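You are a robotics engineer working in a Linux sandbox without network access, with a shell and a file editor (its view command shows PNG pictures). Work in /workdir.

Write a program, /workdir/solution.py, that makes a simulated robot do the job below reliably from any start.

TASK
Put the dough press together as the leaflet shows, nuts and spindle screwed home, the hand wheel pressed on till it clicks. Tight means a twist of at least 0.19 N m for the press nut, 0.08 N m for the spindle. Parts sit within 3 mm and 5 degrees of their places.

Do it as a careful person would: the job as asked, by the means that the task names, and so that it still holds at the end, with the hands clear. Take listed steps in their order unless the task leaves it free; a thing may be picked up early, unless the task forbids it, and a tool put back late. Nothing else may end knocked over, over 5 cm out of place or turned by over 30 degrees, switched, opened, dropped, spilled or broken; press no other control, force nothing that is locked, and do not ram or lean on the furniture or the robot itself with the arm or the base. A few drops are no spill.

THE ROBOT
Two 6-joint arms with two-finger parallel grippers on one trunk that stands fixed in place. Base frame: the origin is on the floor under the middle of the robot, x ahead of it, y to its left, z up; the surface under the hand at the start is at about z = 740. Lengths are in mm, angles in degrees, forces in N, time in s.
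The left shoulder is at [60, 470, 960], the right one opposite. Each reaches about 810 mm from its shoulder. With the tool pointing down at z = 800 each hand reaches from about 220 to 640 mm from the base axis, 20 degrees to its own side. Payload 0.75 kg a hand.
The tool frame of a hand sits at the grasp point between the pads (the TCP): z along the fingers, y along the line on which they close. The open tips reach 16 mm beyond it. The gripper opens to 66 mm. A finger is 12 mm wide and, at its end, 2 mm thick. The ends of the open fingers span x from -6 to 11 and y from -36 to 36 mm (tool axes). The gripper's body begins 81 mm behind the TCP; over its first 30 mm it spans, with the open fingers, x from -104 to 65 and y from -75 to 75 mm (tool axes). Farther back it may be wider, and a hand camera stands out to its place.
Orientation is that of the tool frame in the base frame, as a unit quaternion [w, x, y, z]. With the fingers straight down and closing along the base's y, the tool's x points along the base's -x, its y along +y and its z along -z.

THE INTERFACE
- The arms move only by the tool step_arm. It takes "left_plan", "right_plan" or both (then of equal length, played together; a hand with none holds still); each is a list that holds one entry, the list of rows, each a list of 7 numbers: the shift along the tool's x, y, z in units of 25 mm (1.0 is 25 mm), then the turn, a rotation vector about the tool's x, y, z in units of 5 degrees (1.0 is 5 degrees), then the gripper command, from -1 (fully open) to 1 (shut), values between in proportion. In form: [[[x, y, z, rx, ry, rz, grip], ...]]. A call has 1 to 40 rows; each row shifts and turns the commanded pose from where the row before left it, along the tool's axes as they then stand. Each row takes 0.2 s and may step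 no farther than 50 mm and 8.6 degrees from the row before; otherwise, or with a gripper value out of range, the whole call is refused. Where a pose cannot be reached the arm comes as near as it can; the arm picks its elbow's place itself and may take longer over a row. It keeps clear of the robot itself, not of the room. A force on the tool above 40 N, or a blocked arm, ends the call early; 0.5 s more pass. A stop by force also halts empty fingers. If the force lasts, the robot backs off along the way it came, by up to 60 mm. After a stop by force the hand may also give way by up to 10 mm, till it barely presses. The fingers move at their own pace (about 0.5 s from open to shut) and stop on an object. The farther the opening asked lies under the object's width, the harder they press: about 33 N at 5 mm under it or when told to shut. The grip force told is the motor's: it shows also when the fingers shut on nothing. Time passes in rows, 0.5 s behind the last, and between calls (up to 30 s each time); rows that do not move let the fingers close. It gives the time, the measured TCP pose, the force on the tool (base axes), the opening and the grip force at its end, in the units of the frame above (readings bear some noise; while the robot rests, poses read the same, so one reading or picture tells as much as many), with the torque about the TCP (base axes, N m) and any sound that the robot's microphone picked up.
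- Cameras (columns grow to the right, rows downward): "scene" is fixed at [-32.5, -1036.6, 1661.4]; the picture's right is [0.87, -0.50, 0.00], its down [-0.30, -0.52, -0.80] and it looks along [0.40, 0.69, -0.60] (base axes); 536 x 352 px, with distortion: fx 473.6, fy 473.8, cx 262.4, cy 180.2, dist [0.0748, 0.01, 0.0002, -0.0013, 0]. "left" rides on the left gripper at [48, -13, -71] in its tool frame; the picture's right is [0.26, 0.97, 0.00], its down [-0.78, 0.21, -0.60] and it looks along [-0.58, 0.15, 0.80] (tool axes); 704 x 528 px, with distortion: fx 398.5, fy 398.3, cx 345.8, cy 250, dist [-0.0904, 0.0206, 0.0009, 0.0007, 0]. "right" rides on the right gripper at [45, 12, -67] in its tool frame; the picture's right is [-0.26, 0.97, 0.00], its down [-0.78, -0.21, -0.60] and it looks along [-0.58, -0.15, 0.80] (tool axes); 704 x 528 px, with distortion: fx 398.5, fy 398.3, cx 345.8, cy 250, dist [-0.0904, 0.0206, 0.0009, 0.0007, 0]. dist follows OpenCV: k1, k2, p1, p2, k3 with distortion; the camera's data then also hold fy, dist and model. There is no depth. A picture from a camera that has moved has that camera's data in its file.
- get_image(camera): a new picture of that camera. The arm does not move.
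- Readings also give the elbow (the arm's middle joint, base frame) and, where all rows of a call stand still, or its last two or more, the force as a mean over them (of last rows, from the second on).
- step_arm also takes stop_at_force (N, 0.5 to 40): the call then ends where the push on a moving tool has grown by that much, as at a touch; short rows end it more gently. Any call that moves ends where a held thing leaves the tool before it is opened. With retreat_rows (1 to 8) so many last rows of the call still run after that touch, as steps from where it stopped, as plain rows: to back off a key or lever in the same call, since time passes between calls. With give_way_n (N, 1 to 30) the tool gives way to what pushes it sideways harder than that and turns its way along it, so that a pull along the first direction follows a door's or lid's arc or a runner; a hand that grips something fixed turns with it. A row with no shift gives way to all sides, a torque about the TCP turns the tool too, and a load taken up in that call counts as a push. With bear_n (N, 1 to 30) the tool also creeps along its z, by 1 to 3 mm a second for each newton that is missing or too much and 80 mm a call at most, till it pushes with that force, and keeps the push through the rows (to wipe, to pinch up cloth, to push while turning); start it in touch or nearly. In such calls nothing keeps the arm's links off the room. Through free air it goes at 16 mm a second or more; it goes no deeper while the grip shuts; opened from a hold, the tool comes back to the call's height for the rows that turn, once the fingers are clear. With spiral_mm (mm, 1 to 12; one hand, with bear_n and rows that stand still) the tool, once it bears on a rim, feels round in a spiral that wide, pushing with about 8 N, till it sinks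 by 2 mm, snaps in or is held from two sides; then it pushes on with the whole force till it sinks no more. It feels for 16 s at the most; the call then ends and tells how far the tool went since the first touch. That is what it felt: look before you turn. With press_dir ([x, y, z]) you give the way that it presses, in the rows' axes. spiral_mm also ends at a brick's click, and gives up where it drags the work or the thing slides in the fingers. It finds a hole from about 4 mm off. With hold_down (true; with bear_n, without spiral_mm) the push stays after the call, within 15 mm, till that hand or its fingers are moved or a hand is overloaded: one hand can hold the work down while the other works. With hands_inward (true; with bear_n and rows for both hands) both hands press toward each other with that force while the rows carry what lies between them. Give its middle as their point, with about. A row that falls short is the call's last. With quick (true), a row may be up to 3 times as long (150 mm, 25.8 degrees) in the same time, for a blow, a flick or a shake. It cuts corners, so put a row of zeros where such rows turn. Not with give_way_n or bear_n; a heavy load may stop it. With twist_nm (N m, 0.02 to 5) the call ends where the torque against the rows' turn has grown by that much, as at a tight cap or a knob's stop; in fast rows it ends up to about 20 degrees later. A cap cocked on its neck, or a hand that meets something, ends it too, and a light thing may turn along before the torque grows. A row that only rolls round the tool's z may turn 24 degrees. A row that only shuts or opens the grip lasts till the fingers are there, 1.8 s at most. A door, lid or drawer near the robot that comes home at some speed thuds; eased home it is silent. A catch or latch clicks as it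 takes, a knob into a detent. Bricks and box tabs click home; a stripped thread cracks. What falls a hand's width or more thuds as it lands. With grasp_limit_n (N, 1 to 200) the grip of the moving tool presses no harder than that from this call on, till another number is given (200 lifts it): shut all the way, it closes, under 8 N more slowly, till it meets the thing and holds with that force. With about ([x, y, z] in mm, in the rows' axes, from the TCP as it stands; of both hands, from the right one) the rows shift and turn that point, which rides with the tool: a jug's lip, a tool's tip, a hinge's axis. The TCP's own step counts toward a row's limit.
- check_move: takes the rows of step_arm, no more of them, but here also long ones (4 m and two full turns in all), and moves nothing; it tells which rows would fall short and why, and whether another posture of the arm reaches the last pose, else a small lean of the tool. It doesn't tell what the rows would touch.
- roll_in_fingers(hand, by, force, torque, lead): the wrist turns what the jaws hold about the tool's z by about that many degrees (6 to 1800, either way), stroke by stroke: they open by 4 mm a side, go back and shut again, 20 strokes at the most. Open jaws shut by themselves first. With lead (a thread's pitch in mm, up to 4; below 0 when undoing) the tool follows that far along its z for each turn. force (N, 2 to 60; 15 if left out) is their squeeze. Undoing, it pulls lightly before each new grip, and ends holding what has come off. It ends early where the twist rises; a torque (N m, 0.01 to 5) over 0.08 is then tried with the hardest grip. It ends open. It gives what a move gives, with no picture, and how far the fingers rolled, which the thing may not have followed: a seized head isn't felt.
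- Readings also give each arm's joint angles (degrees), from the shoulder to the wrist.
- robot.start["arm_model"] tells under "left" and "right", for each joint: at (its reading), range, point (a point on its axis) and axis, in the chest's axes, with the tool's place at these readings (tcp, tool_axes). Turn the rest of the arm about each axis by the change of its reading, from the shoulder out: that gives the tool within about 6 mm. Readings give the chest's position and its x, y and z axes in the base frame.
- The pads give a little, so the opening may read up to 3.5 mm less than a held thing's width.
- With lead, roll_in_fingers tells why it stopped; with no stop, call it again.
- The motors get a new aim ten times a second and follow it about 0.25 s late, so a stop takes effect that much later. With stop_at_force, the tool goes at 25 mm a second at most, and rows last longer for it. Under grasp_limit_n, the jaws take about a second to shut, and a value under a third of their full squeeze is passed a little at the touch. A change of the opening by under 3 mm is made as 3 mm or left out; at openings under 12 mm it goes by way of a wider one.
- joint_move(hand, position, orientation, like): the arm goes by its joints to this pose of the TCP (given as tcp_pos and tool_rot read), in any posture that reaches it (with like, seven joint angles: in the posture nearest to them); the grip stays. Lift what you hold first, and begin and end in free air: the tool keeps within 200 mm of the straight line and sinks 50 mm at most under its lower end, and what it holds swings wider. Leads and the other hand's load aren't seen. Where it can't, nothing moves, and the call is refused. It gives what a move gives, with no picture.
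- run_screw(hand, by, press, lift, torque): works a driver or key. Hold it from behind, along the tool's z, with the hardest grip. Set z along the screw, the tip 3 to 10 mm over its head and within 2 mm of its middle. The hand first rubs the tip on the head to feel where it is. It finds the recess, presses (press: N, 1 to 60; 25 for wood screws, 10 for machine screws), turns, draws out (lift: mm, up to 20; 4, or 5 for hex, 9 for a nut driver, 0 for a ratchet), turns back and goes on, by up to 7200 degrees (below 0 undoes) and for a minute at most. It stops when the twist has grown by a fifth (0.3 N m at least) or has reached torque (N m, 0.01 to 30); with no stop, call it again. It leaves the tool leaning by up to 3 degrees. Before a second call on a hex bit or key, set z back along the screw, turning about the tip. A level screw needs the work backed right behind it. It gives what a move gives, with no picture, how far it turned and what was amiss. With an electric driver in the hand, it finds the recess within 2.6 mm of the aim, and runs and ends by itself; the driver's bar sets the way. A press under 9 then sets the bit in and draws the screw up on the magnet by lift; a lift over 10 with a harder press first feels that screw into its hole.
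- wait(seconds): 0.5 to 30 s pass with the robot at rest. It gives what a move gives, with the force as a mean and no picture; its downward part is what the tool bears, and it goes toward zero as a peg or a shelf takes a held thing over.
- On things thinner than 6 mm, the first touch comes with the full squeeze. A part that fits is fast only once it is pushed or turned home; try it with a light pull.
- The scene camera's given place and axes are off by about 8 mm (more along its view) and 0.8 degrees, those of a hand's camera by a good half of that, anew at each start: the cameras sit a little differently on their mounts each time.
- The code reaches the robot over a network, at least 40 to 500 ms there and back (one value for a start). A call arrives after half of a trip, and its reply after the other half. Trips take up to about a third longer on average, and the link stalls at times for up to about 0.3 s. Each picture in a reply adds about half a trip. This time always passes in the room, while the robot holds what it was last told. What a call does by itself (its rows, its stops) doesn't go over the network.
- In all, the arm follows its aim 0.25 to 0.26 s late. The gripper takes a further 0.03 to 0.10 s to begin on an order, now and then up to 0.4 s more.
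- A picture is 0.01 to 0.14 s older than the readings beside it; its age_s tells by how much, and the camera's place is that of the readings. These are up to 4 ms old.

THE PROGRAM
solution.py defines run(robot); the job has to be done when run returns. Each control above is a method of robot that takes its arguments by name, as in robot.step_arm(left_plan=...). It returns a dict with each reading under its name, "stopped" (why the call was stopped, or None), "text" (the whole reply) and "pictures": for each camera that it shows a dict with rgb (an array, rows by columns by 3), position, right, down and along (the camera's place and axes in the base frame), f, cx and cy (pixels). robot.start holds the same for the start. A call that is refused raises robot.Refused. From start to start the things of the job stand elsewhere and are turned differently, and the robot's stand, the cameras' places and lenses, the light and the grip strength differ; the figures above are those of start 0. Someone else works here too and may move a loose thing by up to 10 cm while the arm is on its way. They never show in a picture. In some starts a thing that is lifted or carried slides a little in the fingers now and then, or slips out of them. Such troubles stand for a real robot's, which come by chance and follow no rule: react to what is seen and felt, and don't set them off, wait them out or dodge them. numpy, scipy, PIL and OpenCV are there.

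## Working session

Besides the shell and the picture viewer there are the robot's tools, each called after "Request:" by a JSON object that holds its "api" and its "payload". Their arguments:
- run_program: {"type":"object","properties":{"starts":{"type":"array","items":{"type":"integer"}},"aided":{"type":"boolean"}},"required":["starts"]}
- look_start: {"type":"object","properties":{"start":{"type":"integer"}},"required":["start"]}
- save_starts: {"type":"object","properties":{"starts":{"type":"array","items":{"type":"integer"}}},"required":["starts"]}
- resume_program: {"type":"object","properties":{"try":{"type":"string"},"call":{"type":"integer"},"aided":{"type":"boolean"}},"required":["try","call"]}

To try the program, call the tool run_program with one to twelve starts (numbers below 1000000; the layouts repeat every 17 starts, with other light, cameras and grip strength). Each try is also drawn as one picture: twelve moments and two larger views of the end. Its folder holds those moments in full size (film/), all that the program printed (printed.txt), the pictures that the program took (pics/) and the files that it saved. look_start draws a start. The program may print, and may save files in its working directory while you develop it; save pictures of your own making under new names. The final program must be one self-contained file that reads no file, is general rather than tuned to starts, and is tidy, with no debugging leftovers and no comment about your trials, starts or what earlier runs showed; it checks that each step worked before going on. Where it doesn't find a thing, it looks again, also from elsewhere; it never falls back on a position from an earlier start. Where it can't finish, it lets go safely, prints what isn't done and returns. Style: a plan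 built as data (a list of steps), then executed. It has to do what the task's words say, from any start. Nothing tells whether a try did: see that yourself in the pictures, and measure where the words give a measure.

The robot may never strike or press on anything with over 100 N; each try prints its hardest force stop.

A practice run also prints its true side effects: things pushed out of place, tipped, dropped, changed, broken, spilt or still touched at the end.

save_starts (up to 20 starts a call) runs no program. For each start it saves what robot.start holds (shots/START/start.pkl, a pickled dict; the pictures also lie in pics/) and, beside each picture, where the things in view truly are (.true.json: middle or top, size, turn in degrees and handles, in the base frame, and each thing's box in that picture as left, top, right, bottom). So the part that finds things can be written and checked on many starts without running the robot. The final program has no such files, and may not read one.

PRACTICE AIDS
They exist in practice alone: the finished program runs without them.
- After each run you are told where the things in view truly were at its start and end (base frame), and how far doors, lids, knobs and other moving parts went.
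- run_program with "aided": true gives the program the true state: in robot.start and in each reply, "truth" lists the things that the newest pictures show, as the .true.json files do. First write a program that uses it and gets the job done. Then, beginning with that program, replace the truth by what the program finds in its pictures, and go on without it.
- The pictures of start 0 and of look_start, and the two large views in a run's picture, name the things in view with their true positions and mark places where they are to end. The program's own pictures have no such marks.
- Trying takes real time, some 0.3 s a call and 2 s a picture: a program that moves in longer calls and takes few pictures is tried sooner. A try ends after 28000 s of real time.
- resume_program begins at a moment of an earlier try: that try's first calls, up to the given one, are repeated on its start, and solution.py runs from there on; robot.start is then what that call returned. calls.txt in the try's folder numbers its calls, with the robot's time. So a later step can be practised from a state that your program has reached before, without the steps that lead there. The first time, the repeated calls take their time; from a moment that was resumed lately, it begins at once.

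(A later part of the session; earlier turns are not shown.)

```bash
cd /workdir; cat src/10_math.py src/20_shapes.py src/30_view.py
```

```text
"""Puts the dough press together as its leaflet shows.

Lengths are in mm and angles in degrees; poses are 4 x 4 matrices.  Things are found by fitting their
edges in the hand cameras' pictures, and the same fits teach the program how far each arm's readings are off.
"""
from collections import namedtuple
from functools import cached_property
from itertools import islice

import cv2
import numpy as np

cv2.setNumThreads(1)
norm = np.linalg.norm


# ---------------------------------------------------------------- poses

def turn(axis, angle):
    """Rotation about the x (0), y (1) or z (2) axis; angle may be an array."""
    c, s = np.cos(np.radians(angle)), np.sin(np.radians(angle))
    i, j = (axis + 1) % 3, (axis + 2) % 3
    R = np.zeros(np.shape(angle) + (3, 3))
    R[..., axis, axis], R[..., i, i], R[..., j, j], R[..., i, j], R[..., j, i] = 1, c, c, -s, s
    return R


def Rx(angle):
    return turn(0, angle)


def Ry(angle):
    return turn(1, angle)


def Rz(angle):
    return turn(2, angle)


def frame(R=np.eye(3), p=(0, 0, 0)):
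    T = np.zeros(max(np.shape(R)[:-2], np.shape(p)[:-1], key=len) + (4, 4))
    T[..., :3, :3], T[..., :3, 3], T[..., 3, 3] = R, p, 1
    return T


def shift(x=0, y=0, z=0):
    return frame(p=(x, y, z))


def inv(T):
    R = np.swapaxes(T[..., :3, :3], -1, -2)
    return frame(R, -(R @ T[..., :3, 3:])[..., 0])


def apply(T, P):
    if T.ndim == 2:
        return np.asarray(P, float) @ T[:3, :3].T + T[:3, 3]
    return np.asarray(P, float) @ np.swapaxes(T[..., :3, :3], -1, -2) + T[..., None, :3, 3]


def nudge(x):
    """The pose made of the shift x[:3] and the rotation vector x[3:], for one x or many."""
    x = np.asarray(x, float)
    if x.ndim == 1:
        return frame(cv2.Rodrigues(np.radians(x[3:]))[0], x[:3])
    K, half = np.cross(np.eye(3), np.radians(x[:, None, 3:])), norm(x[:, 3:], axis=1)[:, None, None] / 360
    return frame(np.eye(3) + np.sinc(2 * half) * K + np.sinc(half) ** 2 / 2 * K @ K, x[:, :3])


def rotvec(R):
    v = np.array([R[2, 1] - R[1, 2], R[0, 2] - R[2, 0], R[1, 0] - R[0, 1]]) / 2
    angle = np.arctan2(norm(v), (np.trace(R) - 1) / 2)
    if angle > 3:
        return np.degrees(cv2.Rodrigues(np.ascontiguousarray(R))[0][:, 0])
    return np.degrees(v / np.sinc(angle / np.pi))


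def between(A, B):
    """The nudge that leads from pose A to pose B, in A's axes."""
    D = inv(A) @ B
    return np.r_[D[:3, 3], rotvec(D[:3, :3])]


def heading(v):
    v = np.asarray(v, float)
    return np.degrees(np.arctan2(v[..., 1], v[..., 0]))


def wrap(angle, period=360):
    return (angle + period / 2) % period - period / 2


def lean(T):
    return np.degrees(np.arccos(np.clip(T[..., 2, 2], -1, 1)))


def from_quaternion(q):
    v = np.asarray(q[1:], float)
    return cv2.Rodrigues(2 * np.arctan2(norm(v), q[0]) * v / max(norm(v), 1e-12))[0]


def to_quaternion(R):
    v = np.radians(rotvec(R))
    return [float(np.cos(norm(v) / 2))] + (v / 2 * np.sinc(norm(v) / 2 / np.pi)).tolist()


# ---------------------------------------------------------------- the arms' geometry

TABLE, TRAY_FLOOR = 740.0, 744.0
SIDE = {'left': 1, 'right': -1}
SHOULDER = {hand: np.array([60, 470 * side, 960.0]) for hand, side in SIDE.items()}
UPPER_ARM, FOREARM, HAND = np.array([59.55, 0, 300]), 300.0, 199.7
JOINT_MIN = np.array([-170, -98, 27, -120, 14, -171])
JOINT_MAX = np.array([170, 66, 168, 120, 122, 171])
DOWN = np.diag([-1.0, 1, -1])


def forward(hand, q, elbow=False):
    """The tool's pose at the joint angles q (one set or many)."""
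    q, s = np.asarray(q, float), -SIDE[hand]
    waist = Rz(s * q[..., 0])
    middle = SHOULDER[hand] + waist @ Ry(q[..., 1]) @ UPPER_ARM
    fore = waist @ Ry(q[..., 1] + q[..., 2])
    R = fore @ Rz(s * q[..., 3]) @ Ry(q[..., 4]) @ Rz(s * q[..., 5])
    T = frame(R, middle + fore[..., 2] * FOREARM + R[..., 2] * HAND)
    return (T, middle) if elbow else T


def inverse(hand, T):
    """The joint angles for one tool pose or many; beyond reach they are those of the stretched arm."""
    s, upper = -SIDE[hand], norm(UPPER_ARM)
    bend = np.degrees(np.arctan2(UPPER_ARM[0], UPPER_ARM[2]))
    w = T[..., :3, 3] - T[..., :3, 2] * HAND - SHOULDER[hand]
    d = np.maximum(norm(w, axis=-1), 10)
    at_shoulder = np.degrees(np.arccos(np.clip((upper ** 2 + d * d - FOREARM ** 2) / (2 * upper * d), -1, 1)))
    at_elbow = np.degrees(np.arccos(np.clip((d * d - upper ** 2 - FOREARM ** 2) / (2 * upper * FOREARM), -1, 1)))
    q1 = np.degrees(np.arctan2(np.hypot(w[..., 0], w[..., 1]), w[..., 2])) - at_shoulder - bend
    q2 = at_elbow + bend
    M = np.swapaxes(Rz(heading(w)) @ Ry(q1 + q2), -1, -2) @ T[..., :3, :3]
    roll = heading(np.stack([-M[..., 2, 0], M[..., 2, 1]], -1))
    return np.stack([s * heading(w), q1, q2, s * heading(M[..., :2, 2]), lean(M), s * roll], -1)


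def slack(q):
    """How many degrees the joints have left to their nearest limit."""
    return np.minimum(q - JOINT_MIN, JOINT_MAX - q).min(-1)


def pointing(hand, p, pitch=0, roll=0):
    """A tool pose at p that leans outward from the hand's shoulder by pitch."""
    p = np.asarray(p, float)
    return frame(Rz(heading(p - SHOULDER[hand])) @ Ry(-np.asarray(pitch, float)) @ DOWN @ Rz(roll), p)


# ---------------------------------------------------------------- shapes

class Tube:
    """An upright tube.  edges tells which of its lines show: T and B its outer top and bottom,
    t and b the inner ones, S its sides."""

    def __init__(self, r, z0, z1, edges, hole=0, at=(0, 0), count=48):
        self.r, self.z0, self.z1, self.edges, self.hole, self.count = r, z0, z1, edges, hole, count
        self.at = np.array(at, float)

    def lines(self):
        a = (np.arange(self.count) + 0.5) * 2 * np.pi / self.count
        out, along = np.c_[np.cos(a), np.sin(a), 0 * a], np.c_[-np.sin(a), np.cos(a), 0 * a]
        for key, r, z in (('T', self.r, self.z1), ('B', self.r, self.z0), ('t', self.hole, self.z1),
                          ('b', self.hole, self.z0)):
            if key in self.edges:
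                yield out * r + [*self.at, z], along * r * 2 * np.pi / self.count

    def sides(self, eye):
        if 'S' in self.edges:
            d, n = eye[:2] - self.at, int(np.clip((self.z1 - self.z0) / 2.5, 3, 24))
            step = np.tile([0, 0, (self.z1 - self.z0) / n], (n, 1))
            for side in (-1, 1):
                a = np.arctan2(d[1], d[0]) + side * np.arccos(self.r / max(np.hypot(*d), self.r))
                foot = [self.at[0] + self.r * np.cos(a), self.at[1] + self.r * np.sin(a), self.z0]
                yield foot + step * (np.arange(n) + 0.5)[:, None], step

    def crossed(self, P, D, grow):
        """What share of the stretches from P to P + D lies in the solid."""
        za, zb = (self.z0 - grow - P[:, 2]) / D[:, 2], (self.z1 + grow - P[:, 2]) / D[:, 2]
        lo, hi = np.maximum(np.minimum(za, zb), 0), np.minimum(np.maximum(za, zb), 1)
        o = P[:, :2] - self.at
        a, b, c = (D[:, :2] ** 2).sum(1), (o * D[:, :2]).sum(1), (o * o).sum(1)

        def within(r):
            root = np.sqrt(np.maximum(b * b - a * (c - r * r), 0))
            return np.maximum(np.minimum(hi, (root - b) / a) - np.maximum(lo, (-root - b) / a), 0)
        return within(self.r + grow) - (within(self.hole - grow) if self.hole else 0)

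    def distance(self, P):
        r = np.hypot(P[..., 0] - self.at[0], P[..., 1] - self.at[1])
        across = np.maximum(r - self.r, self.hole - r) if self.hole else r - self.r
        return combine(across, np.maximum(self.z0 - P[..., 2], P[..., 2] - self.z1))


class Star(Tube):
    """A tube with eight lobes that reach from r out to tips."""

    def __init__(self, r, tips, z0, z1):
        super().__init__(r, z0, z1, '', count=64)
        self.tips = tips

    def lines(self):
        a = np.arange(self.count + 1) * 2 * np.pi / self.count
        r = self.tips - (self.tips - self.r) * np.sin(np.clip((abs(wrap(a, np.pi / 4)) * 8 / np.pi - 0.2) / 0.8, 0, 1) * np.pi / 2)
        for z in (self.z0, self.z1):
            P = np.c_[r * np.cos(a), r * np.sin(a), 0 * a + z]
            yield (P[1:] + P[:-1]) / 2, P[1:] - P[:-1]

    def distance(self, P):
        return combine(np.hypot(P[..., 0], P[..., 1]) - self.tips, np.maximum(self.z0 - P[..., 2], P[..., 2] - self.z1))


class Box:
    """An upright box.  edges: T and B its top and bottom lines along the axes in along, S its upright ones."""

    def __init__(self, lo, hi, edges='', along=(0, 1), step=5, trim=1):
        self.lo, self.hi = np.minimum(lo, hi).astype(float), np.maximum(lo, hi).astype(float)
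        self.edges, self.along, self.step, self.trim = edges, along, step, trim

    def lines(self):
        for axis in (*self.along, 2):
            u, v = [k for k in range(3) if k != axis]
            length = self.hi[axis] - self.lo[axis] - 2 * self.trim
            n = max(3, int(length / self.step))
            step = np.tile(np.eye(3)[axis] * length / n, (n, 1))
            for a in (self.lo, self.hi):
                for b, key in ((self.lo, 'B'), (self.hi, 'T')):
                    if (key if axis < 2 else 'S') in self.edges:
                        first = np.zeros(3)
                        first[[axis, u, v]] = self.lo[axis] + self.trim, a[u], b[v]
                        yield first + step * (np.arange(n) + 0.5)[:, None], step

    def sides(self, eye):
        return ()

    def crossed(self, P, D, grow):
        a, b = (self.lo - grow - P) / D, (self.hi + grow - P) / D
        return np.maximum(np.minimum(np.maximum(a, b).min(1), 1) - np.maximum(np.minimum(a, b).max(1), 0), 0)

    def distance(self, P):
        d = np.maximum(self.lo - P, P - self.hi)
        return combine(combine(d[..., 0], d[..., 1]), d[..., 2])


class Wire:
    """Straight lines that hide nothing."""

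    def __init__(self, ends, count=14):
        self.ends, self.count = np.array(ends, float), count

    def lines(self):
        for a, b in self.ends:
            yield a + np.linspace(0.08, 0.92, self.count)[:, None] * (b - a), np.tile((b - a) / self.count, (self.count, 1))

    def sides(self, eye):
        return ()

    def crossed(self, P, D, grow):
        return np.zeros(len(P))


def combine(a, b):
    """The signed distance to what two slabs share, from the signed distances to each."""
    return np.hypot(np.maximum(a, 0), np.maximum(b, 0)) + np.minimum(np.maximum(a, b), 0)


class Shape:
    """Solids in one frame whose origin is the middle of the thing's foot."""

    def __init__(self, radius, height, *solids, finish=None, period=0, rests=(0,)):
        """period: the turn after which it looks the same (0 if round); rests: the tilts at which it can lie."""
        self.radius, self.height, self.solids = radius, height, solids
        self.finish, self.period, self.rests = finish, period, rests
        self.lines = [line for solid in solids for line in solid.lines()]
        self.rim = np.vstack([line[0] for line in self.lines])

    @cached_property
    def cloud(self):
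        P = np.random.default_rng(0).uniform(-1, 1, (30000, 3)) * (np.ptp(self.rim, axis=0) / 2 + 6) + (0, 0, self.height / 2)
        return P, self.distance(P)

    @cached_property
    def core(self):
        return self.cloud[0][self.cloud[1] < -0.7][:70]

    @cached_property
    def shell(self):
        return self.cloud[0][abs(self.cloud[1] - 3) < 0.8][:300]

    def resting(self, tilt, yaw, spots, floor):
        """Its pose when it lies on the floor with its middle over each of the spots."""
        T = frame(Rz(yaw) @ Ry(tilt)) @ shift(z=-self.height / 2)
        spots = np.asarray(spots, float)
        return frame(p=np.concatenate([spots, 0 * spots[..., :1] + floor - apply(T, self.rim)[:, 2].min()], -1)) @ T

    def outline(self, eye):
        """Points on the edges that may show from the eye, and the stretch of edge that each stands for."""
        lines = self.lines + [line for solid in self.solids for line in solid.sides(eye)]
        return np.vstack([line[0] for line in lines]), np.vstack([line[1] for line in lines])

    def hides(self, P, eye, grow):
        D = eye - P
        D[abs(D) < 1e-6] = 1e-6
        return sum(solid.crossed(P, D, grow) for solid in self.solids) > 1e-5

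    def distance(self, P):
        return np.min([solid.distance(P) for solid in self.solids], 0)


PLATE, POST_X, POST_Y, POST_TOP, STUD_TOP, RING_Y = 11.8, 50.1, 30.5, 142.3, 166.0, -41.8
RING_FLOOR, RING_TOP, CRADLE_TOP = 14.0, 17.6, 58.8
LEDGE, DIE_BODY, DIE_TOP, YOKE_BAR, YOKE_TOP = 54.8, 11.0, 16.0, 11.5, 19.7
SPINDLE_FOOT, COLLAR_FOOT, COLLAR_TOP, SPINDLE_TOP = 135.7, 30.0, 42.0, 54.0


def stand_solids():
    solids = [Box((-75, -80, 0), (75, 80, PLATE), 'TB', step=6, trim=9),
              Tube(31.1, RING_FLOOR, RING_TOP, 'Ttb', 26.6, (0, RING_Y)), Tube(31.1, PLATE, RING_FLOOR, 'B', at=(0, RING_Y)),
              Tube(33.2, LEDGE, CRADLE_TOP, 'Ttb', 26.55, (0, POST_Y)), Tube(33.2, 48.9, LEDGE, 'Btb', 19.8, (0, POST_Y))]
    for s in (-1, 1):
        solids += [Tube(7, PLATE, POST_TOP, 'TSB', at=(s * POST_X, POST_Y), count=16),
                   Tube(2.9, POST_TOP, STUD_TOP, 'TS', at=(s * POST_X, POST_Y), count=8),
                   Box((s * 32, POST_Y - 7.4, 48.9), (s * POST_X, POST_Y + 7.4, LEDGE), 'TB', (0,), 3, 2.7)]
    return solids


def yoke_solids(y=0, z=0):
    return [Box((-63, y - 13, z), (63, y + 13, z + YOKE_BAR), 'TBS', step=3),
            Tube(12, z + YOKE_BAR, z + YOKE_TOP, 'TBt', 6.4, (0, y), 32)]


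RIMS = [Box((-140, s * 121, 4), (140, s * 125, 14), 'T', (0,), 8, 14) for s in (-1, 1)]
RIMS += [Box((s * 136, -125, 4), (s * 140, 125, 14), 'T', (1,), 8, 14) for s in (-1, 1)]
TRAY = Shape(188, 14, Box((-140, -125, 0), (140, 125, 4), 'B', step=8, trim=14), *RIMS, finish='blue', period=180)
TRAY_RIM = Shape(188, 14, *RIMS)


def die_shape(finish):
    return Shape(26, DIE_TOP, Tube(26, 0, DIE_BODY, 'TBS'), Tube(21.6, DIE_BODY, 14.5, 'TB'), Tube(20, 14.5, DIE_TOP, 'T'),
                 finish=finish, rests=(0, 180))


STAND, YOKED_STAND = Shape(110, STUD_TOP, *stand_solids()), Shape(110, STUD_TOP, *stand_solids(), *yoke_solids(POST_Y, POST_TOP))
NOODLE_DIE, RIBBON_DIE = die_shape('gold'), die_shape('black')
BARREL = Shape(25.5, 58, Tube(25.5, 0, 58, 'TBStb', 21.7), rests=(0, 90))
PISTON = Shape(21.5, 64, Tube(21.5, 0, 10, 'TBS'), Tube(8, 10, 62.7, 'S'), Tube(7, 62.7, 64, 'T', count=24),
               finish='white', rests=(0, 104))
YOKE = Shape(64, YOKE_TOP, *yoke_solids(), *[Tube(3.5, YOKE_BAR - 0.1, YOKE_BAR, 'T', at=(s * POST_X, 0), count=12) for s in (-1, 1)],
             finish='red', period=180)
NUT = Shape(13, 15, Tube(12.7, 5, 15, 'TBSt', 3.25, count=32), Tube(7, 0, 5, 'B', count=16), finish='gold', rests=(0, 90))
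SPINDLE = Shape(11, SPINDLE_TOP, Tube(11, COLLAR_FOOT, COLLAR_TOP, 'TBS', count=32), Tube(5.8, 0, COLLAR_FOOT, 'BS', count=16),
                Tube(5, COLLAR_TOP, 53, 'S'), Tube(4.2, 53, SPINDLE_TOP, 'T', count=16), finish='steel', rests=(80, 0))
WHEEL = Shape(26, 16, Star(22.2, 26.2, 0, 13), Tube(15, 13, 13.1, 'T', count=32), Tube(12, 13, 16, 'T', count=32),
              finish='black', period=45, rests=(0, 180))
SOCKET = Shape(13, 20, Tube(12, 0, 20, 'TBSt', 6.6, count=32))

# A finger's sections, in the tool's frame: z, x from and to, y from and to (beyond the opening).
FINGER = np.array([(15.5, -1.1, 8.6, 0, 2), (0, -6.5, 11.6, 0, 8.5), (-20, -13.5, 15.8, 2, 17), (-40, -21, 22, 4, 24),
                   (-55, -26, 26, 5, 26), (-70, -20, 20, 5, 26)])
FULL_OPENING = 66.0


def finger_outline(opening):
    """The fingers' edges that the hand's camera sees against the room."""
    edges = [((8.61, 0, 14.4), (-1.11, 0, 14.4)), ((8.61, 1.92, 14.4), (14.57, 14.7, -15)), ((-1.11, 0, 14.4), (-16.68, 4.27, -30))]
    return Shape(50, 15, Wire([[(x, side * (opening / 2 + y), z) for x, y, z in edge] for edge in edges for side in (-1, 1)]))


def hand_balls(hand, opening):
    """Balls (x, y, z, radius) in the tool's frame that stand for the fingers, the gripper and the wrist."""
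    balls = []
    for z in (15, 11, 5, -3, -14, -28, -44, -60):
        x0, x1, y0, y1 = (np.interp(-z, -FINGER[:, 0], FINGER[:, k]) for k in range(1, 5))
        r = (y1 - y0) / 2
        for x in np.linspace(x0 + 0.6 * r, x1 - 0.6 * r, 3):
            balls += [(x, side * (opening / 2 + y0 + r), z, r) for side in (-1, 1)]
    balls += [(-2, y, -88, 21) for y in np.linspace(-60, 60, 7)]
    camera = -13 * SIDE[hand]
    return np.array(balls + [(52, camera, -80, 17), (32, camera / 2, -87, 11), (-16, 0, -100, 28), (-58, 0, -125, 25),
                             (-91, 0, -117, 30), (0, 0, -125, 36), (0, 0, -160, 40), (0, 0, -200, 40)])


class Limb:
    """A hand and its forearm as a thing in the room, made of balls in the base frame."""
    radius = height = 2000

    def __init__(self, hand, q, balls):
        tool, elbow = forward(hand, q, elbow=True)
        self.middles = np.vstack([apply(tool, balls[:, :3]), np.linspace(apply(tool, (0, 0, -HAND)), elbow, 8)])
        self.radii = np.r_[balls[:, 3], [40] * 8]

    def hides(self, P, eye, grow):
        D, toward = (eye - P)[:, None], self.middles - P[:, None]
        share = np.clip((toward * D).sum(2) / (D * D).sum(2), 0, 1)
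        return (norm(toward - share[..., None] * D, axis=2) < self.radii + grow).any(1)

    def distance(self, P):
        """Less than the true distance by 20 mm, since the arms' places are known only roughly."""
        return (norm(P[..., None, :] - self.middles, axis=-1) - self.radii).min(-1) - 20


# ---------------------------------------------------------------- pictures

Edges = namedtuple('Edges', 'points pixels normals weights')
Match = namedtuple('Match', 'pose quality seen information')


def sample(image, pixels):
    where = pixels.reshape(len(pixels), -1, 2).astype(np.float32)
    found = cv2.remap(image, where, None, cv2.INTER_LINEAR, borderMode=cv2.BORDER_REPLICATE)
    return found.reshape(*pixels.shape[:-1], -1)


def ramp(x, zero, one):
    return np.clip((x - zero) / (one - zero), 0, 1)


class View:
    """One picture with its lens.  Poses that go in and out of its methods are in the camera's frame."""

    def __init__(self, picture):
        self.rgb = np.ascontiguousarray(picture['rgb'])
        self.lens = [float(k) for k in (picture['f'], picture.get('fy', picture['f']), picture['cx'], picture['cy'],
                                        *picture.get('dist', np.zeros(5)))]
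        u, _, v = np.linalg.svd(np.c_[picture['right'], picture['down'], picture['along']])
        self.told = frame(u @ v, picture['position'])
        self.tone = cv2.GaussianBlur(np.log(self.rgb.astype(np.float32) + 20), (0, 0), 0.7)
        self.white = max(np.percentile(self.rgb[::4, ::4, 1], 90), 60)
        self.free = np.zeros(self.rgb.shape[:2], bool)
        self.free[5:-5, 5:-5] = True

    def project(self, P):
        depth = np.maximum(P[..., 2], 1e-3)
        x, y = P[..., 0] / depth, P[..., 1] / depth
        fx, fy, cx, cy, k1, k2, p1, p2, k3 = self.lens
        r2 = np.minimum(x * x + y * y, 3)
        gain = 1 + r2 * (k1 + r2 * (k2 + r2 * k3)) + 2 * (p1 * y + p2 * x)
        return np.stack([(x * gain + p2 * r2) * fx + cx, (y * gain + p1 * r2) * fy + cy], -1)

    def cells(self, pixels):
        """Row and column of each pixel, and whether the picture shows the room there."""
        rows, columns = (np.clip(pixels[..., 1 - k] + 0.5, 0, self.free.shape[k] - 1).astype(np.int32) for k in (0, 1))
        return rows, columns, self.free[rows, columns]

    def mask_fingers(self, tool, opening):
        mask = np.zeros(self.free.shape, np.uint8)
        for side in (-1, 1):
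            corners = [(x, side * (opening / 2 + y), s[0]) for s in FINGER[:5] for x in s[1:3] for y in s[3:]]
            P = apply(tool, corners)
            P[:, 2] = np.maximum(P[:, 2], 8)
            cv2.fillConvexPoly(mask, cv2.convexHull(self.project(P).astype(np.int32)), 1)
        self.free &= cv2.dilate(mask, np.ones((5, 5))) == 0

    def edges(self, shape, T, others=(), masked=True):
        """Where the shape's edges would show at the pose T, with others (shape, pose) in the way."""
        eye = inv(T)[:3, 3]
        points, steps = shape.outline(eye)
        P = apply(T, points)
        pixels = self.project(P)
        ok = (P[:, 2] > 15) & (self.cells(pixels)[2] | (not masked))
        ok[ok] = ~shape.hides(points[ok], eye, -0.15)
        for other, pose in others:
            back = inv(pose)
            ok[ok] = ~other.hides(apply(back, P[ok]), back[:3, 3], -0.15)
        along = self.project(apply(T, points[ok] + 0.1 * steps[ok])) - pixels[ok]
        length = np.maximum(norm(along, axis=1), 1e-9)
        return Edges(points[ok], pixels[ok], np.c_[along[:, 1], -along[:, 0]] / length[:, None], np.minimum(length * 2.5, 1))

    def crossings(self, pixels, normals, reach):
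        """How far along each normal the likeliest edge lies, and how strong it is."""
        s = np.arange(-reach - 1.5, reach + 1.6, 0.5)
        line = pixels[:, None] + s[:, None] * normals[:, None]
        beside = np.c_[-normals[:, 1], normals[:, 0]][:, None]
        profile = sum(sample(self.tone, line + k * beside) for k in (-1.5, 0, 1.5)) / 3
        slope = np.sqrt(((profile[:, 2:] - profile[:, :-2]) ** 2).mean(2))
        before, here, after, s = slope[:, :-2], slope[:, 1:-1], slope[:, 2:], s[2:-2]
        score = ((here >= before) & (here > after) & (here > 0.012)) * here / (here + 0.06)
        score = score * np.exp(-0.5 * (s / (0.6 * reach + 0.3)) ** 2)
        best = np.arange(len(pixels)), score.argmax(1)
        fine = 0.25 * (before - after)[best] / np.minimum((before - 2 * here + after)[best], -1e-9)
        return np.where(score[best] > 0, s[best[1]] + fine, 0), np.where(score[best] > 0, here[best], 0)

    def fit(self, shape, T, doubt, others=(), reaches=(8, 6, 4, 3, 2, 2), prior=None):
        """Moves the shape from T onto the picture's edges; doubt is the covariance of the prior pose."""
        prior, hold = T if prior is None else prior, np.linalg.inv(doubt)
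        for reach in reaches:
            e = self.edges(shape, T, others)
            if len(e.points) < 8:
                return Match(T, 0, 0, np.zeros((6, 6)))
            offset, strength = self.crossings(e.pixels, e.normals, reach)
            aim = e.pixels + offset[:, None] * e.normals
            J = ((self.project(apply(T @ PROBES, e.points)) - e.pixels) * e.normals).sum(2).T / PROBE
            trust = e.weights * strength / (strength + 0.06) / (0.6 + 0.35 * reach) ** 2
            for width in (1, 0.7, 0.5, 0.5, None):
                miss = ((aim - self.project(apply(T, e.points))) * e.normals).sum(1)
                weighted = J.T * trust / (1 + (miss / (width or 0.5) / (0.45 * reach + 0.2)) ** 2)
                if width:
                    T = T @ nudge(np.linalg.solve(weighted @ J + hold, weighted @ miss - hold @ between(prior, T)))
        met = np.minimum(strength / 0.04, 1) * np.exp(-0.5 * (miss / 0.8) ** 2)
        return Match(T, float(met @ e.weights / (e.weights.sum() + 4)), float(e.weights.sum()), weighted @ J)

    @cached_property
    def edge_map(self):
        """For eight directions, how far each pixel is from an edge that runs that way, and how dense such edges lie."""
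        smooth = cv2.GaussianBlur(np.log(self.rgb + np.float32(0.6 * self.white)), (0, 0), 1.1)
        gx, gy = cv2.Sobel(smooth, cv2.CV_32F, 1, 0) / 8, cv2.Sobel(smooth, cv2.CV_32F, 0, 1) / 8
        xx, yy, xy = (cv2.transform(g, np.full((1, 3), 1 / 3)) for g in (gx * gx, gy * gy, gx * gy))
        angle, size = 0.5 * np.arctan2(2 * xy, xx - yy), np.sqrt(xx + yy) * 2e4
        least = max(140, 3 * np.median(size[::4, ::4]))
        thin = cv2.Canny((size * np.cos(angle)).astype(np.int16), (size * np.sin(angle)).astype(np.int16), least, 2 * least,
                         L2gradient=True)
        where, layers = np.nonzero((thin > 0) & self.free), np.zeros((8, *thin.shape), np.uint8)
        for k in range(8):
            layers[k][where] = abs(wrap(angle[where] - k * np.pi / 8, np.pi)) < 0.3
        return (np.stack([cv2.distanceTransform(1 - layer, cv2.DIST_L2, 3) for layer in layers]),
                np.stack([cv2.boxFilter(layer, cv2.CV_32F, (41, 41)) for layer in layers]))

    def lookup(self, points, poses):
        """The cells of the points at each of the poses."""
        P = poses[:, :3].astype(np.float32) @ np.c_[points, np.ones(len(points))].T.astype(np.float32)
        return self.cells(self.project(np.moveaxis(P, 1, 2)))

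    @cached_property
    def paints(self):
        """How much each pixel looks like each of the things' finishes."""
        r, g, b = cv2.split(np.log(cv2.GaussianBlur(self.rgb.astype(np.float32), (0, 0), 0.8) / np.float32(self.white) + 0.06))
        light, red, yellow, blue = (r + g + b) / 3, r - g, (r + g) / 2 - b, b - r
        grain = cv2.dilate(light, np.ones((5, 5))) - cv2.erode(light, np.ones((5, 5)))
        return {'gold': ramp(yellow, 0.45, 0.75) * ramp(red, 0.65, 0.45), 'red': ramp(red, 0.35, 0.6), 'blue': ramp(blue, 0.3, 0.55),
                'black': ramp(light, -0.6, -0.9) * ramp(abs(blue), 0.45, 0.25),
                'white': ramp(light, -0.8, -0.45) * ramp(abs(yellow), 0.45, 0.3),
                'steel': ramp(blue, 0.6, 0.3) * ramp(red, 0.3, 0.1) * np.maximum(ramp(light, -0.3, -0.55), ramp(grain, 0.15, 0.35))}

    def painted(self, shape, T, poses, others=()):
        """At each of the poses, the share of the shape that has its finish, and the share of its surroundings."""
        eye, shares = inv(T)[:3, 3], []
        around = shape.shell[~shape.hides(shape.shell * 1.5 - eye / 2, eye, 1)]
        for points in (shape.core, around):
            for other, pose in others:
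                points = points[~other.hides(apply(inv(pose) @ T, points), inv(pose)[:3, 3], 0)]
            rows, columns, free = self.lookup(points[:70], poses)
            shares.append((self.paints[shape.finish][rows, columns] * free).sum(1) / (free.sum(1) + 3))
        return shares

    def scan(self, shape, T, poses, width, others=(), most=70):
        """How well the shape meets the picture at each of the poses, which all look much like T."""
        e = self.edges(shape, T, others, masked=False)
        if len(e.points) < 12:
            return np.zeros(len(poses))
        sums = np.cumsum(e.weights)
        some = np.searchsorted(sums, np.linspace(0, sums[-1], most, endpoint=False))
        rows, columns, free = self.lookup(e.points[some], poses)
        cell = np.round(heading(e.normals[some]) / 22.5).astype(int) % 8 * self.free.size + rows * self.free.shape[1] + columns
        far, dense = (layers.take(cell) for layers in self.edge_map)
        near = np.exp(-0.5 * np.minimum(far / width, 6) ** 2) - 0.8 * (1 - np.exp(-2.5 * width * dense))
        score = (near * free).sum(1) / (free.sum(1) + 0.15 * most)
        if shape.finish:
            inside, outside = self.painted(shape, T, poses, others)
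            score += inside - 0.7 * outside
        return score

    def locate(self, shape, T, doubt, others=(), start=None):
        """Like fit, but first feels its way through all that the doubt leaves open."""
        dice, middle, cloud = np.random.default_rng(0), np.zeros(6) if start is None else between(T, start), doubt * 2
        points, hold = shape.lines[0][0][::4], np.linalg.inv(doubt)
        for _ in range(4 * (start is None)):
            draws = dice.multivariate_normal(middle, cloud, 900)
            poses = T @ nudge(draws)
            blur = np.sqrt(self.project(apply(poses[:60], points)).var(0).sum(1).mean())
            if blur < 3:
                break
            score = self.scan(shape, T @ nudge(middle), poses, float(np.clip(blur / 5, 1.5, 6)), others)
            best = draws[np.argsort(score - 0.004 * (draws @ hold * draws).sum(1))[-20:]]
            middle, cloud = best[-6:].mean(0), 1.5 * np.cov(best.T) + 0.1 * cloud
        return self.fit(shape, T @ nudge(middle), doubt, others, prior=T)


PROBE = 0.01
PROBES = nudge(PROBE * np.eye(6))


def spread(*sigmas):
    return np.diag(np.square(np.concatenate([np.atleast_1d(s) for s in sigmas])).astype(float))


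def carry(T):
    """Turns a small nudge of a frame into the same motion of the frame that lies at T in it."""
    R, (x, y, z) = T[:3, :3].T, np.radians(T[:3, 3])
    return np.block([[R, R @ np.array([[0, z, -y], [-z, 0, x], [y, -x, 0]])], [np.zeros((3, 3)), R]])


def grid(*axes):
    return np.stack(np.meshgrid(*axes, indexing='ij'), -1).reshape(-1, len(axes))
```

```bash
cd /workdir; cat src/40_arm.py src/50_gauge.py src/55_things.py
```

```text
# ---------------------------------------------------------------- one arm

STIFFNESS = np.array([43, 265, 227, 10.3, 37, 10.4])  # of the joints, in N m a radian


class Trouble(Exception):
    """A step did not work out."""


class Arm:
    """Moves one arm along joint paths.  The readings are off by self.error: six joint angles, then a nudge of the
    camera on its mount.  Friction leaves each joint behind its command, by self.lag[0] when it last turned
    backward and by self.lag[1] when it last turned forward; the commands make up for that."""

    def __init__(self, robot, hand):
        self.robot, self.hand, self.error = robot, hand, np.zeros(12)
        self.opening, self.held, self.hold, self.grip, self.clicks = FULL_OPENING, None, None, None, 0
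        self.lag = np.array([[0.25, 1.0, 0.45, 0.1, 0.25, 0.2], [-0.2, -0.4, -0.45, -0.3, -0.25, -0.2]])
        self.take(robot.start)
        self.told_mount = inv(forward(hand, self.reading)) @ View(robot.start['pictures'][hand]).told
        self.way, self.command, self.lost, self.parked = np.zeros(6), self.reading.copy(), True, False

    def take(self, reply):
        self.reply, self.gap = reply, reply[self.hand + '_finger_gap']
        told = frame(from_quaternion(reply[self.hand + '_tool_rot']), reply[self.hand + '_tcp_pos'])
        self.reading = inverse(self.hand, told)
        self.clicks += any(sound in str(reply.get('heard')) for sound in ('click', 'snap'))
        return reply

    @property
    def q(self):
        return self.reading + self.error[:6]

    @property
    def pose(self):
        return forward(self.hand, self.q)

    @property
    def mount(self):
        return self.told_mount @ nudge(self.error[6:])

    def camera(self, view, error=None):
        error = self.error if error is None else error
        return forward(self.hand, view.reading + error[:6]) @ self.told_mount @ nudge(error[6:])

    def picture(self, masked=True):
        view = View(self.robot.get_image(camera=self.hand)['pictures'][self.hand])
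        view.arm, view.reading = self, inverse(self.hand, view.told @ inv(self.told_mount))
        self.reading = view.reading
        if masked:
            view.mask_fingers(inv(self.mount), self.gap + 2 * (self.opening == 0))
        return view

    def check_hold(self):
        if self.held and self.gap < self.hold.width - 7:
            part, self.held, self.opening = self.held, None, self.hold.opening
            part.lose(self.pose[:3, 3])
            raise Trouble('the %s slipped out of the fingers' % part.name)

    def behind(self, way):
        return self.lag.mean(0) + way * (self.lag[1] - self.lag[0]) / 2

    @property
    def aim(self):
        """Where the joints would come to rest in free air."""
        return self.command + self.behind(self.way) + self.error[:6]

    def leverage(self, q, joints=3):
        """How the tool's point moves with each of the first joints."""
        return (forward(self.hand, q + 0.01 * np.eye(6)[:joints])[:, :3, 3] - forward(self.hand, q)[:3, 3]).T / 0.01

    def send(self, commands, **options):
        """Plays one row for each set of joint angles.  False if the arm was stopped."""
        poses = forward(self.hand, np.vstack([self.command, commands]))
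        rows, grip = [], float(np.clip(1 - 2 * self.opening / FULL_OPENING, -1, 1))
        for a, b in zip(poses, poses[1:]):
            step = between(a, b).round(7)
            pieces = int(max(norm(step[:3]) / 48, norm(step[3:]) / 8.4)) + 1 if step[:5].any() else 1 + int(abs(step[5]) / 24)
            part = nudge(step / pieces)[:3, :3].T
            for k in range(pieces):
                ahead = np.linalg.matrix_power(part, k) @ step[:3]
                rows.append((np.r_[ahead / 25, step[3:] / 5] / pieces).tolist() + [grip])
        for first in range(0, len(rows), 40):
            reply = self.take(self.robot.step_arm(**{self.hand + '_plan': [rows[first:first + 40]]}, **options))
            log('    send', len(rows), reply['t'], 'lag', self.reading - commands[-1], extra(reply))  #dbg
            if reply['stopped'] or 'out of reach' in reply['text']:
                self.forget_command()
                self.check_hold()
                return False
        self.command = np.array(commands[-1])
        self.check_hold()
        return True

    def forget_command(self):
        self.command, self.way, self.lost = self.reading.copy(), np.zeros(6), True

    def regain(self):
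        """Gives the arm a command that is known: the pose where it stands."""
        aim = self.reading - self.behind(0)
        T = forward(self.hand, aim)
        try:
            self.take(self.robot.joint_move(hand=self.hand, position=T[:3, 3].tolist(), orientation=to_quaternion(T[:3, :3])))
            log('    regain', self.reading - aim, extra(self.reply))  #dbg
        except self.robot.Refused:
            log('    regain refused')  #dbg
            return
        self.command, self.way, self.lost = aim, np.zeros(6), False

    def follow(self, path, pace=1.0, free=True, **options):
        """Goes through the joint angles of path, easing in and out; pace 1 is about 200 mm a second."""
        path = np.vstack([self.aim, path])
        poses = forward(self.hand, path)
        turns = lean(inv(poses[:-1]) @ poses[1:]) / 7
        moves = norm(np.diff(poses[:, :3, 3], axis=0), axis=1) / 42
        clock = np.r_[0, np.cumsum(np.max([turns, moves, abs(np.diff(path, axis=0)).max(1) / 7.5], 0) / pace + 1e-9)]
        speed = np.ones(int(clock[-1]) + 2 + min(2, int(clock[-1])))
        speed[0], speed[-2:] = 0.5, (0.5, 0.2)
        commands, last = [], path[0]
        for t in np.cumsum(speed) / speed.sum() * clock[-1]:
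            q = np.array([np.interp(t, clock, column) for column in path.T])
            self.way, last = np.clip(self.way + (q - last) / 0.08, -1, 1), q
            commands.append(q - self.error[:6] - self.behind(self.way))
        if not self.send(commands, **options):
            return False
        if free and not self.lost:
            self.learn_lag()
        return True

    def learn_lag(self):
        miss = np.linalg.solve(self.leverage(self.q), self.pose[:3, 3] - forward(self.hand, self.aim)[:3, 3])
        if abs(miss).max() > 2.5:
            self.lost = True
            return
        share = np.clip(1 + np.outer((-1, 1), self.way[:3]), 0, 1)
        self.lag[:, :3] += 0.8 * share * miss
        short = np.maximum(0.2 - (self.lag[0, :3] - self.lag[1, :3]), 0)
        self.lag[:, :3] += (1 - share) * np.outer((1, -1), short)

    def line(self, T, start=None):
        """Joint angles along the straight way to the pose T."""
        start = forward(self.hand, self.aim) if start is None else start
        step = between(start, T)
        shares = np.linspace(0, 1, int(max(norm(step[:3]) / 10, norm(step[3:]) / 4)) + 2)[1:]
        return np.clip(inverse(self.hand, start @ np.stack([nudge(step * s) for s in shares])), JOINT_MIN - 3, JOINT_MAX + 3)

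    def glide(self, T, pace=0.3, **options):
        return self.follow(self.line(T), pace, **options)

    def miss(self, T):
        """How far the tool's point, or the foot of what it holds, is from where it would be at T."""
        return ((T - self.pose) @ (self.grip if self.held else np.eye(4)))[:3, 3]

    def budge(self, step):
        """Shifts the commanded pose, without making up for friction."""
        shares = 1 - np.linspace(1, 0, 5 + int(norm(step) / 4))[1:] ** 1.5
        return self.send(inverse(self.hand, frame(p=np.outer(shares, step)) @ forward(self.hand, self.command)))

    def creep(self, T, rises, within, more=3):
        """Comes down on T by way of the rises above it, and steers by the readings."""
        for k, rise in enumerate([*rises, *[rises[-1]] * more]):
            miss = self.miss(shift(z=rise) @ T)
            log('   creep', rise, miss)  #dbg
            if k >= len(rises) and norm(miss[:2]) < within and miss[2] > -1.5:
                break
            self.budge(np.r_[0.7 * miss[:2], min(0.8 * miss[2], 0)])

    def yielding(self, force):
        """By how much the joints give under a force at the tool's point."""
        return np.degrees(np.degrees(self.leverage(self.q, 6)).T @ force / 1000 / STIFFNESS)

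    def press(self, most):
        """Bears down harder and harder until something clicks."""
        rest, clicks = self.command.copy(), self.clicks
        for force in range(8, most + 1, 4):
            if not self.send(np.linspace(self.command, rest + self.yielding((0, 0, -force)), 4)[1:]):
                return
            log('  press', force, self.pose[:3, 3], self.reply[self.hand + '_contact_force'], extra(self.reply))  #dbg
            if self.clicks > clicks:
                break
        self.send(np.linspace(self.command, rest, 4)[1:])

    def roll(self, angle, step=23.5, **options):
        """Turns the wrist about the tool's z; a positive angle screws in."""
        angles = np.linspace(0, -SIDE[self.hand] * angle, int(np.ceil(abs(angle) / step)) + 1)[1:]
        return self.send(self.command + np.outer(angles, np.eye(6)[5]), **options)

    @property
    def rolled(self):
        return -SIDE[self.hand] * self.command[5]

    @property
    def twist(self):
        """The torque with which the wrist screws in."""
        return -self.pose[:3, 2] @ self.reply[self.hand + '_wrist_torque']

    def set_opening(self, opening, **options):
        self.opening = opening
        return self.send([self.command] * 3, **options)

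    def feel(self, force, width):
        """Bears down and feels round for an opening."""
        self.send([self.command] * 3, bear_n=force, spiral_mm=width, press_dir=(-self.pose[2, :3]).tolist())
        self.forget_command()


# ---------------------------------------------------------------- what the readings are off by

JOINT_DOUBT, MOUNT_DOUBT = (1, 0.45, 0.45, 3, 1.5, 3), (4, 4, 8, 0.5, 0.5, 0.5)
CAMERA_NOISE = spread([0.7] * 3, [0.2] * 3)


def on_table(x, y, yaw):
    return frame(Rz(yaw), np.stack([x, y, 0 * x + TABLE], -1))


class Gauge:
    """A Kalman filter over both arms' errors and the stand's place (x, y, yaw)."""

    def __init__(self, arms):
        self.state = np.zeros(27)
        self.doubt = spread(JOINT_DOUBT, MOUNT_DOUBT, JOINT_DOUBT, MOUNT_DOUBT, [30] * 3)
        self.share = {arm: slice(12 * k, 12 * k + 12) for k, arm in enumerate(arms)}
        for arm in arms:
            arm.error = self.state[self.share[arm]]

    @property
    def stand(self):
        return on_table(*self.state[24:])

    def move_stand(self, place, sigma):
        self.state[24:] = place
        self.doubt[24:], self.doubt[:, 24:] = 0, 0
        self.doubt[24:, 24:] = spread(sigma, sigma, sigma / 2)

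    def slope(self, predict, state):
        T = predict(state)
        return T, np.stack([between(T, predict(state + step)) for step in 0.01 * np.eye(len(state))], 1) / 0.01

    def expect(self, predict, noise):
        T, H = self.slope(predict, self.state)
        return T, H @ self.doubt @ H.T + noise

    def learn(self, predict, noise, match):
        noise, state = noise + 4 * np.linalg.inv(match.information + 1e-4 * np.eye(6)), self.state
        for _ in range(3):
            T, H = self.slope(predict, state)
            gain = self.doubt @ H.T @ np.linalg.inv(H @ self.doubt @ H.T + noise)
            state = self.state + gain @ (between(T, match.pose) + H @ (state - self.state))
        self.state[:] = state
        self.doubt -= gain @ H @ self.doubt

    def see_fingers(self, arm, views):
        """Learns how the camera sits from pictures of the empty fingers, given with their openings."""
        def predict(state):
            return inv(arm.told_mount @ nudge(state[self.share[arm]][6:]))

        T, noise = predict(self.state), spread([0.08] * 3, [0.03] * 3)
        poses = frame(p=grid(np.arange(-15, 16, 1.5), np.arange(-15, 16, 1.5), np.arange(-27, 28, 3))) @ T
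        T = poses[np.argmax(sum(view.scan(finger_outline(gap), T, poses, 5) for view, gap in views))]
        quality = []
        for view, gap in views:
            prior, doubt = self.expect(predict, noise)
            match = view.fit(finger_outline(gap), T, doubt, prior=prior)
            quality.append(match.quality)
            if match.quality > 0.4:
                self.learn(predict, noise, match)
                T = match.pose
        log('fingers', arm.hand, np.array(quality), arm.error[6:])  #dbg
        return np.median(quality) > 0.5

    def stand_model(self, view):
        def predict(state):
            return inv(view.arm.camera(view, state[self.share[view.arm]])) @ on_table(*state[24:])

        into = carry(predict(self.state))
        return predict, into @ CAMERA_NOISE @ into.T

    def loosen(self, sigma):
        """Allows for the stand having been shifted by about sigma."""
        self.doubt[24:, 24:] += spread(sigma, sigma, sigma / 2)

    def see_stand(self, view, shape, others):
        """The stand's pose in the view, if it shows about where it is thought to be."""
        (predict, noise), kept = self.stand_model(view), self.doubt.copy()
        for sigma, least in ((0, 45), (4, 80), (12, 120)):
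            self.loosen(sigma)
            T, doubt = self.expect(predict, noise)
            match = view.locate(shape, T, doubt, [(other, T @ pose) for other, pose in others])
            log('  stand', view.arm.hand, sigma, match.quality, match.seen, between(T, match.pose))  #dbg
            if match.quality > 0.53 and match.seen > least:
                self.learn(predict, noise, match)
                return match
        self.doubt = kept
        return None

    def find_stand(self, view, shape, others, middle, reach):
        """Searches the view for the stand within reach of middle."""
        back, kept = inv(view.arm.camera(view)), (self.state.copy(), self.doubt.copy())
        spots = middle + grid(*[np.arange(-reach, reach + 1, 11.0)] * 2)
        places = np.vstack([np.c_[spots, np.full(len(spots), yaw)] for yaw in range(0, 360, 12)])
        score = np.concatenate([view.scan(shape, back @ on_table(*middle, some[0, 2]), back @ on_table(*some.T), 5, most=60)
                                for some in np.split(places, 30)])
        found = []
        for _ in range(5):
            place = places[score.argmax()]
            score[(norm(places[:, :2] - place[:2], axis=1) < 25) & (abs(wrap(places[:, 2] - place[2])) < 25)] = -1
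            self.move_stand(place, 30)
            T, doubt = self.expect(*self.stand_model(view))
            hiding = [(other, T @ pose) for other, pose in others]
            start = view.locate(shape, T, spread([6] * 3, [3] * 3), hiding).pose
            found.append((view.locate(shape, T, doubt, [(other, start @ pose) for other, pose in others], start), place))
        log('  search', [(round(m.quality, 2), round(m.seen), p.round().tolist()) for m, p in found])  #dbg
        match, place = max(found, key=lambda one: one[0].quality)
        if match.quality < 0.56 or match.seen < 120:
            self.state[:], self.doubt = kept
            return False
        self.move_stand(place, 100)
        self.learn(*self.stand_model(view), match)
        return True


# ---------------------------------------------------------------- the things and how they are found

Sighting = namedtuple('Sighting', 'pose quality paint merit seen')

# A place for the pads: the part's width there, the height on the part, the point (x, z) of the pads that goes
# to that height, and the tool's tilts and turns against the part's axis that will do.
Hold = namedtuple('Hold', 'width height pad tilts turns', defaults=[np.arange(-40, 41, 5), np.arange(0, 360, 15)])
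Hold.opening = property(lambda hold: min(hold.width + 10, FULL_OPENING))


class Thing:
    def __init__(self, name, shape, hand, *holds, least=0.5):
        self.name, self.shape, self.hand, self.holds, self.least = name, shape, hand, holds, least
        self.pose = self.seat = self.last = None
        self.doubted, self.dropped, self.mistaken = False, False, []

    @property
    def middle(self):
        return apply(self.pose, (0, 0, self.shape.height / 2))

    def lose(self, near):
        self.pose, self.seat, self.last, self.dropped = None, None, near, True

    def believes(self, sighting, paint=0.55):
        return sighting.quality >= self.least and sighting.paint >= paint and sighting.seen >= 22


def parts():
    """The parts of the press, the easiest to tell first."""
    die, wide = Hold(52, 8.5, (3.5, 12)), np.arange(-70, 71, 5)
    return [Thing('noodle die', NOODLE_DIE, 'left', die), Thing('ribbon die', RIBBON_DIE, 'left', die),
            Thing('piston', PISTON, 'left', Hold(16, 56, (3.5, 8), wide)),
            Thing('barrel', BARREL, 'left', Hold(51, 40, (3, 5), wide), least=0.6),
            Thing('yoke', YOKE, 'right', Hold(26, 7.5, (3.5, 11), turns=np.array([0, 180])), Hold(24, 17, (3.5, 12.5))),
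            Thing('hand wheel', WHEEL, 'right', Hold(48, 7.5, (3.5, 11), turns=np.arange(22.5, 360, 45))),
            *[Thing(name, NUT, 'right', Hold(25.4, 9.5, (1.5, 11), np.zeros(1)), Hold(25.4, 9.5, (3.5, 11)))
              for name in ('first nut', 'second nut')],
            Thing('spindle', SPINDLE, 'right', Hold(22, 37, (1.5, 11), np.zeros(1)),
                  Hold(22, 36, (3, 9), wide), Hold(10, 48.5, (3.5, 11), wide), least=0.4)]


def judge(view, shape, match, others):
    inside, outside = (share[0] for share in view.painted(shape, match.pose, match.pose[None], others)) if shape.finish else (1, 0)
    return Sighting(view.arm.camera(view) @ match.pose, match.quality, inside, match.quality + inside - 0.7 * outside, match.seen)


def sight(view, shape, T, sigma, others=(), height=2.5, tilt=0.5):
    """Measures a thing that lies about at the pose T; others (shape, pose) may hide it.  Poses are in the base frame."""
    back, into = inv(view.arm.camera(view)), carry(frame(T[:3, :3]) @ shift(z=-shape.height / 2))
    doubt = into @ spread(sigma, sigma, height, tilt, tilt, min(1.5 * sigma, 500 / shape.radius)) @ into.T
    others = [(other, back @ pose) for other, pose in others]
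    return judge(view, shape, view.locate(shape, back @ T, doubt, others), others)


def agreement(view, shape, T):
    T = inv(view.arm.camera(view)) @ T
    return view.scan(shape, T, T[None], 4)[0]


def search(view, shape, tilt, spots, floor, others=(), yaws=None):
    """Sightings of a thing that lies at this tilt over one of the spots."""
    back = inv(view.arm.camera(view))
    level = apply(shape.resting(tilt, 0, (0, 0), floor), (0, 0, shape.height / 2))[2]
    P = apply(back, np.c_[spots, np.full(len(spots), level)])
    rows, columns, free = view.cells(view.project(P))
    if yaws is None:
        free &= (P[:, 2] > 60) & (P[:, 2] < 620) & (cv2.blur(view.edge_map[1].sum(0), (21, 21))[rows, columns] > 0.01)
        if shape.finish:
            free &= cv2.blur(view.paints[shape.finish], (9, 9))[rows, columns] > 0.35
        period = 360 if tilt % 180 else shape.period
        spots, P, yaws = spots[free], P[free], np.arange(0, period, min(15, 400 / shape.radius)) if period else [0]
    patch, poses, scores = (spots // max(90, 2 * shape.radius)) @ (1, 100), [], []
    for inside in (patch == k for k in np.unique(patch)):
        width = float(np.clip(900 / P[inside, 2].mean(), 2 + shape.radius / 70, 6))
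        for yaw in yaws:
            poses.append(shape.resting(tilt, yaw, spots[inside], floor))
            scores.append(view.scan(shape, back @ poses[-1][inside.sum() // 2], back @ poses[-1], width, most=50))
    if not poses:
        return []
    poses, scores, found = np.concatenate(poses), np.concatenate(scores), []
    middles, floor_score = apply(poses, [(0, 0, shape.height / 2)])[:, 0], max(0.2, 0.55 * scores.max())
    while len(found) < 3 and scores.max() > floor_score:
        best = scores.argmax()
        found.append(sight(view, shape, poses[best], 3 + shape.radius / 70, others))
        scores[norm(middles - middles[best], axis=1) < 15] = 0
    return found
```

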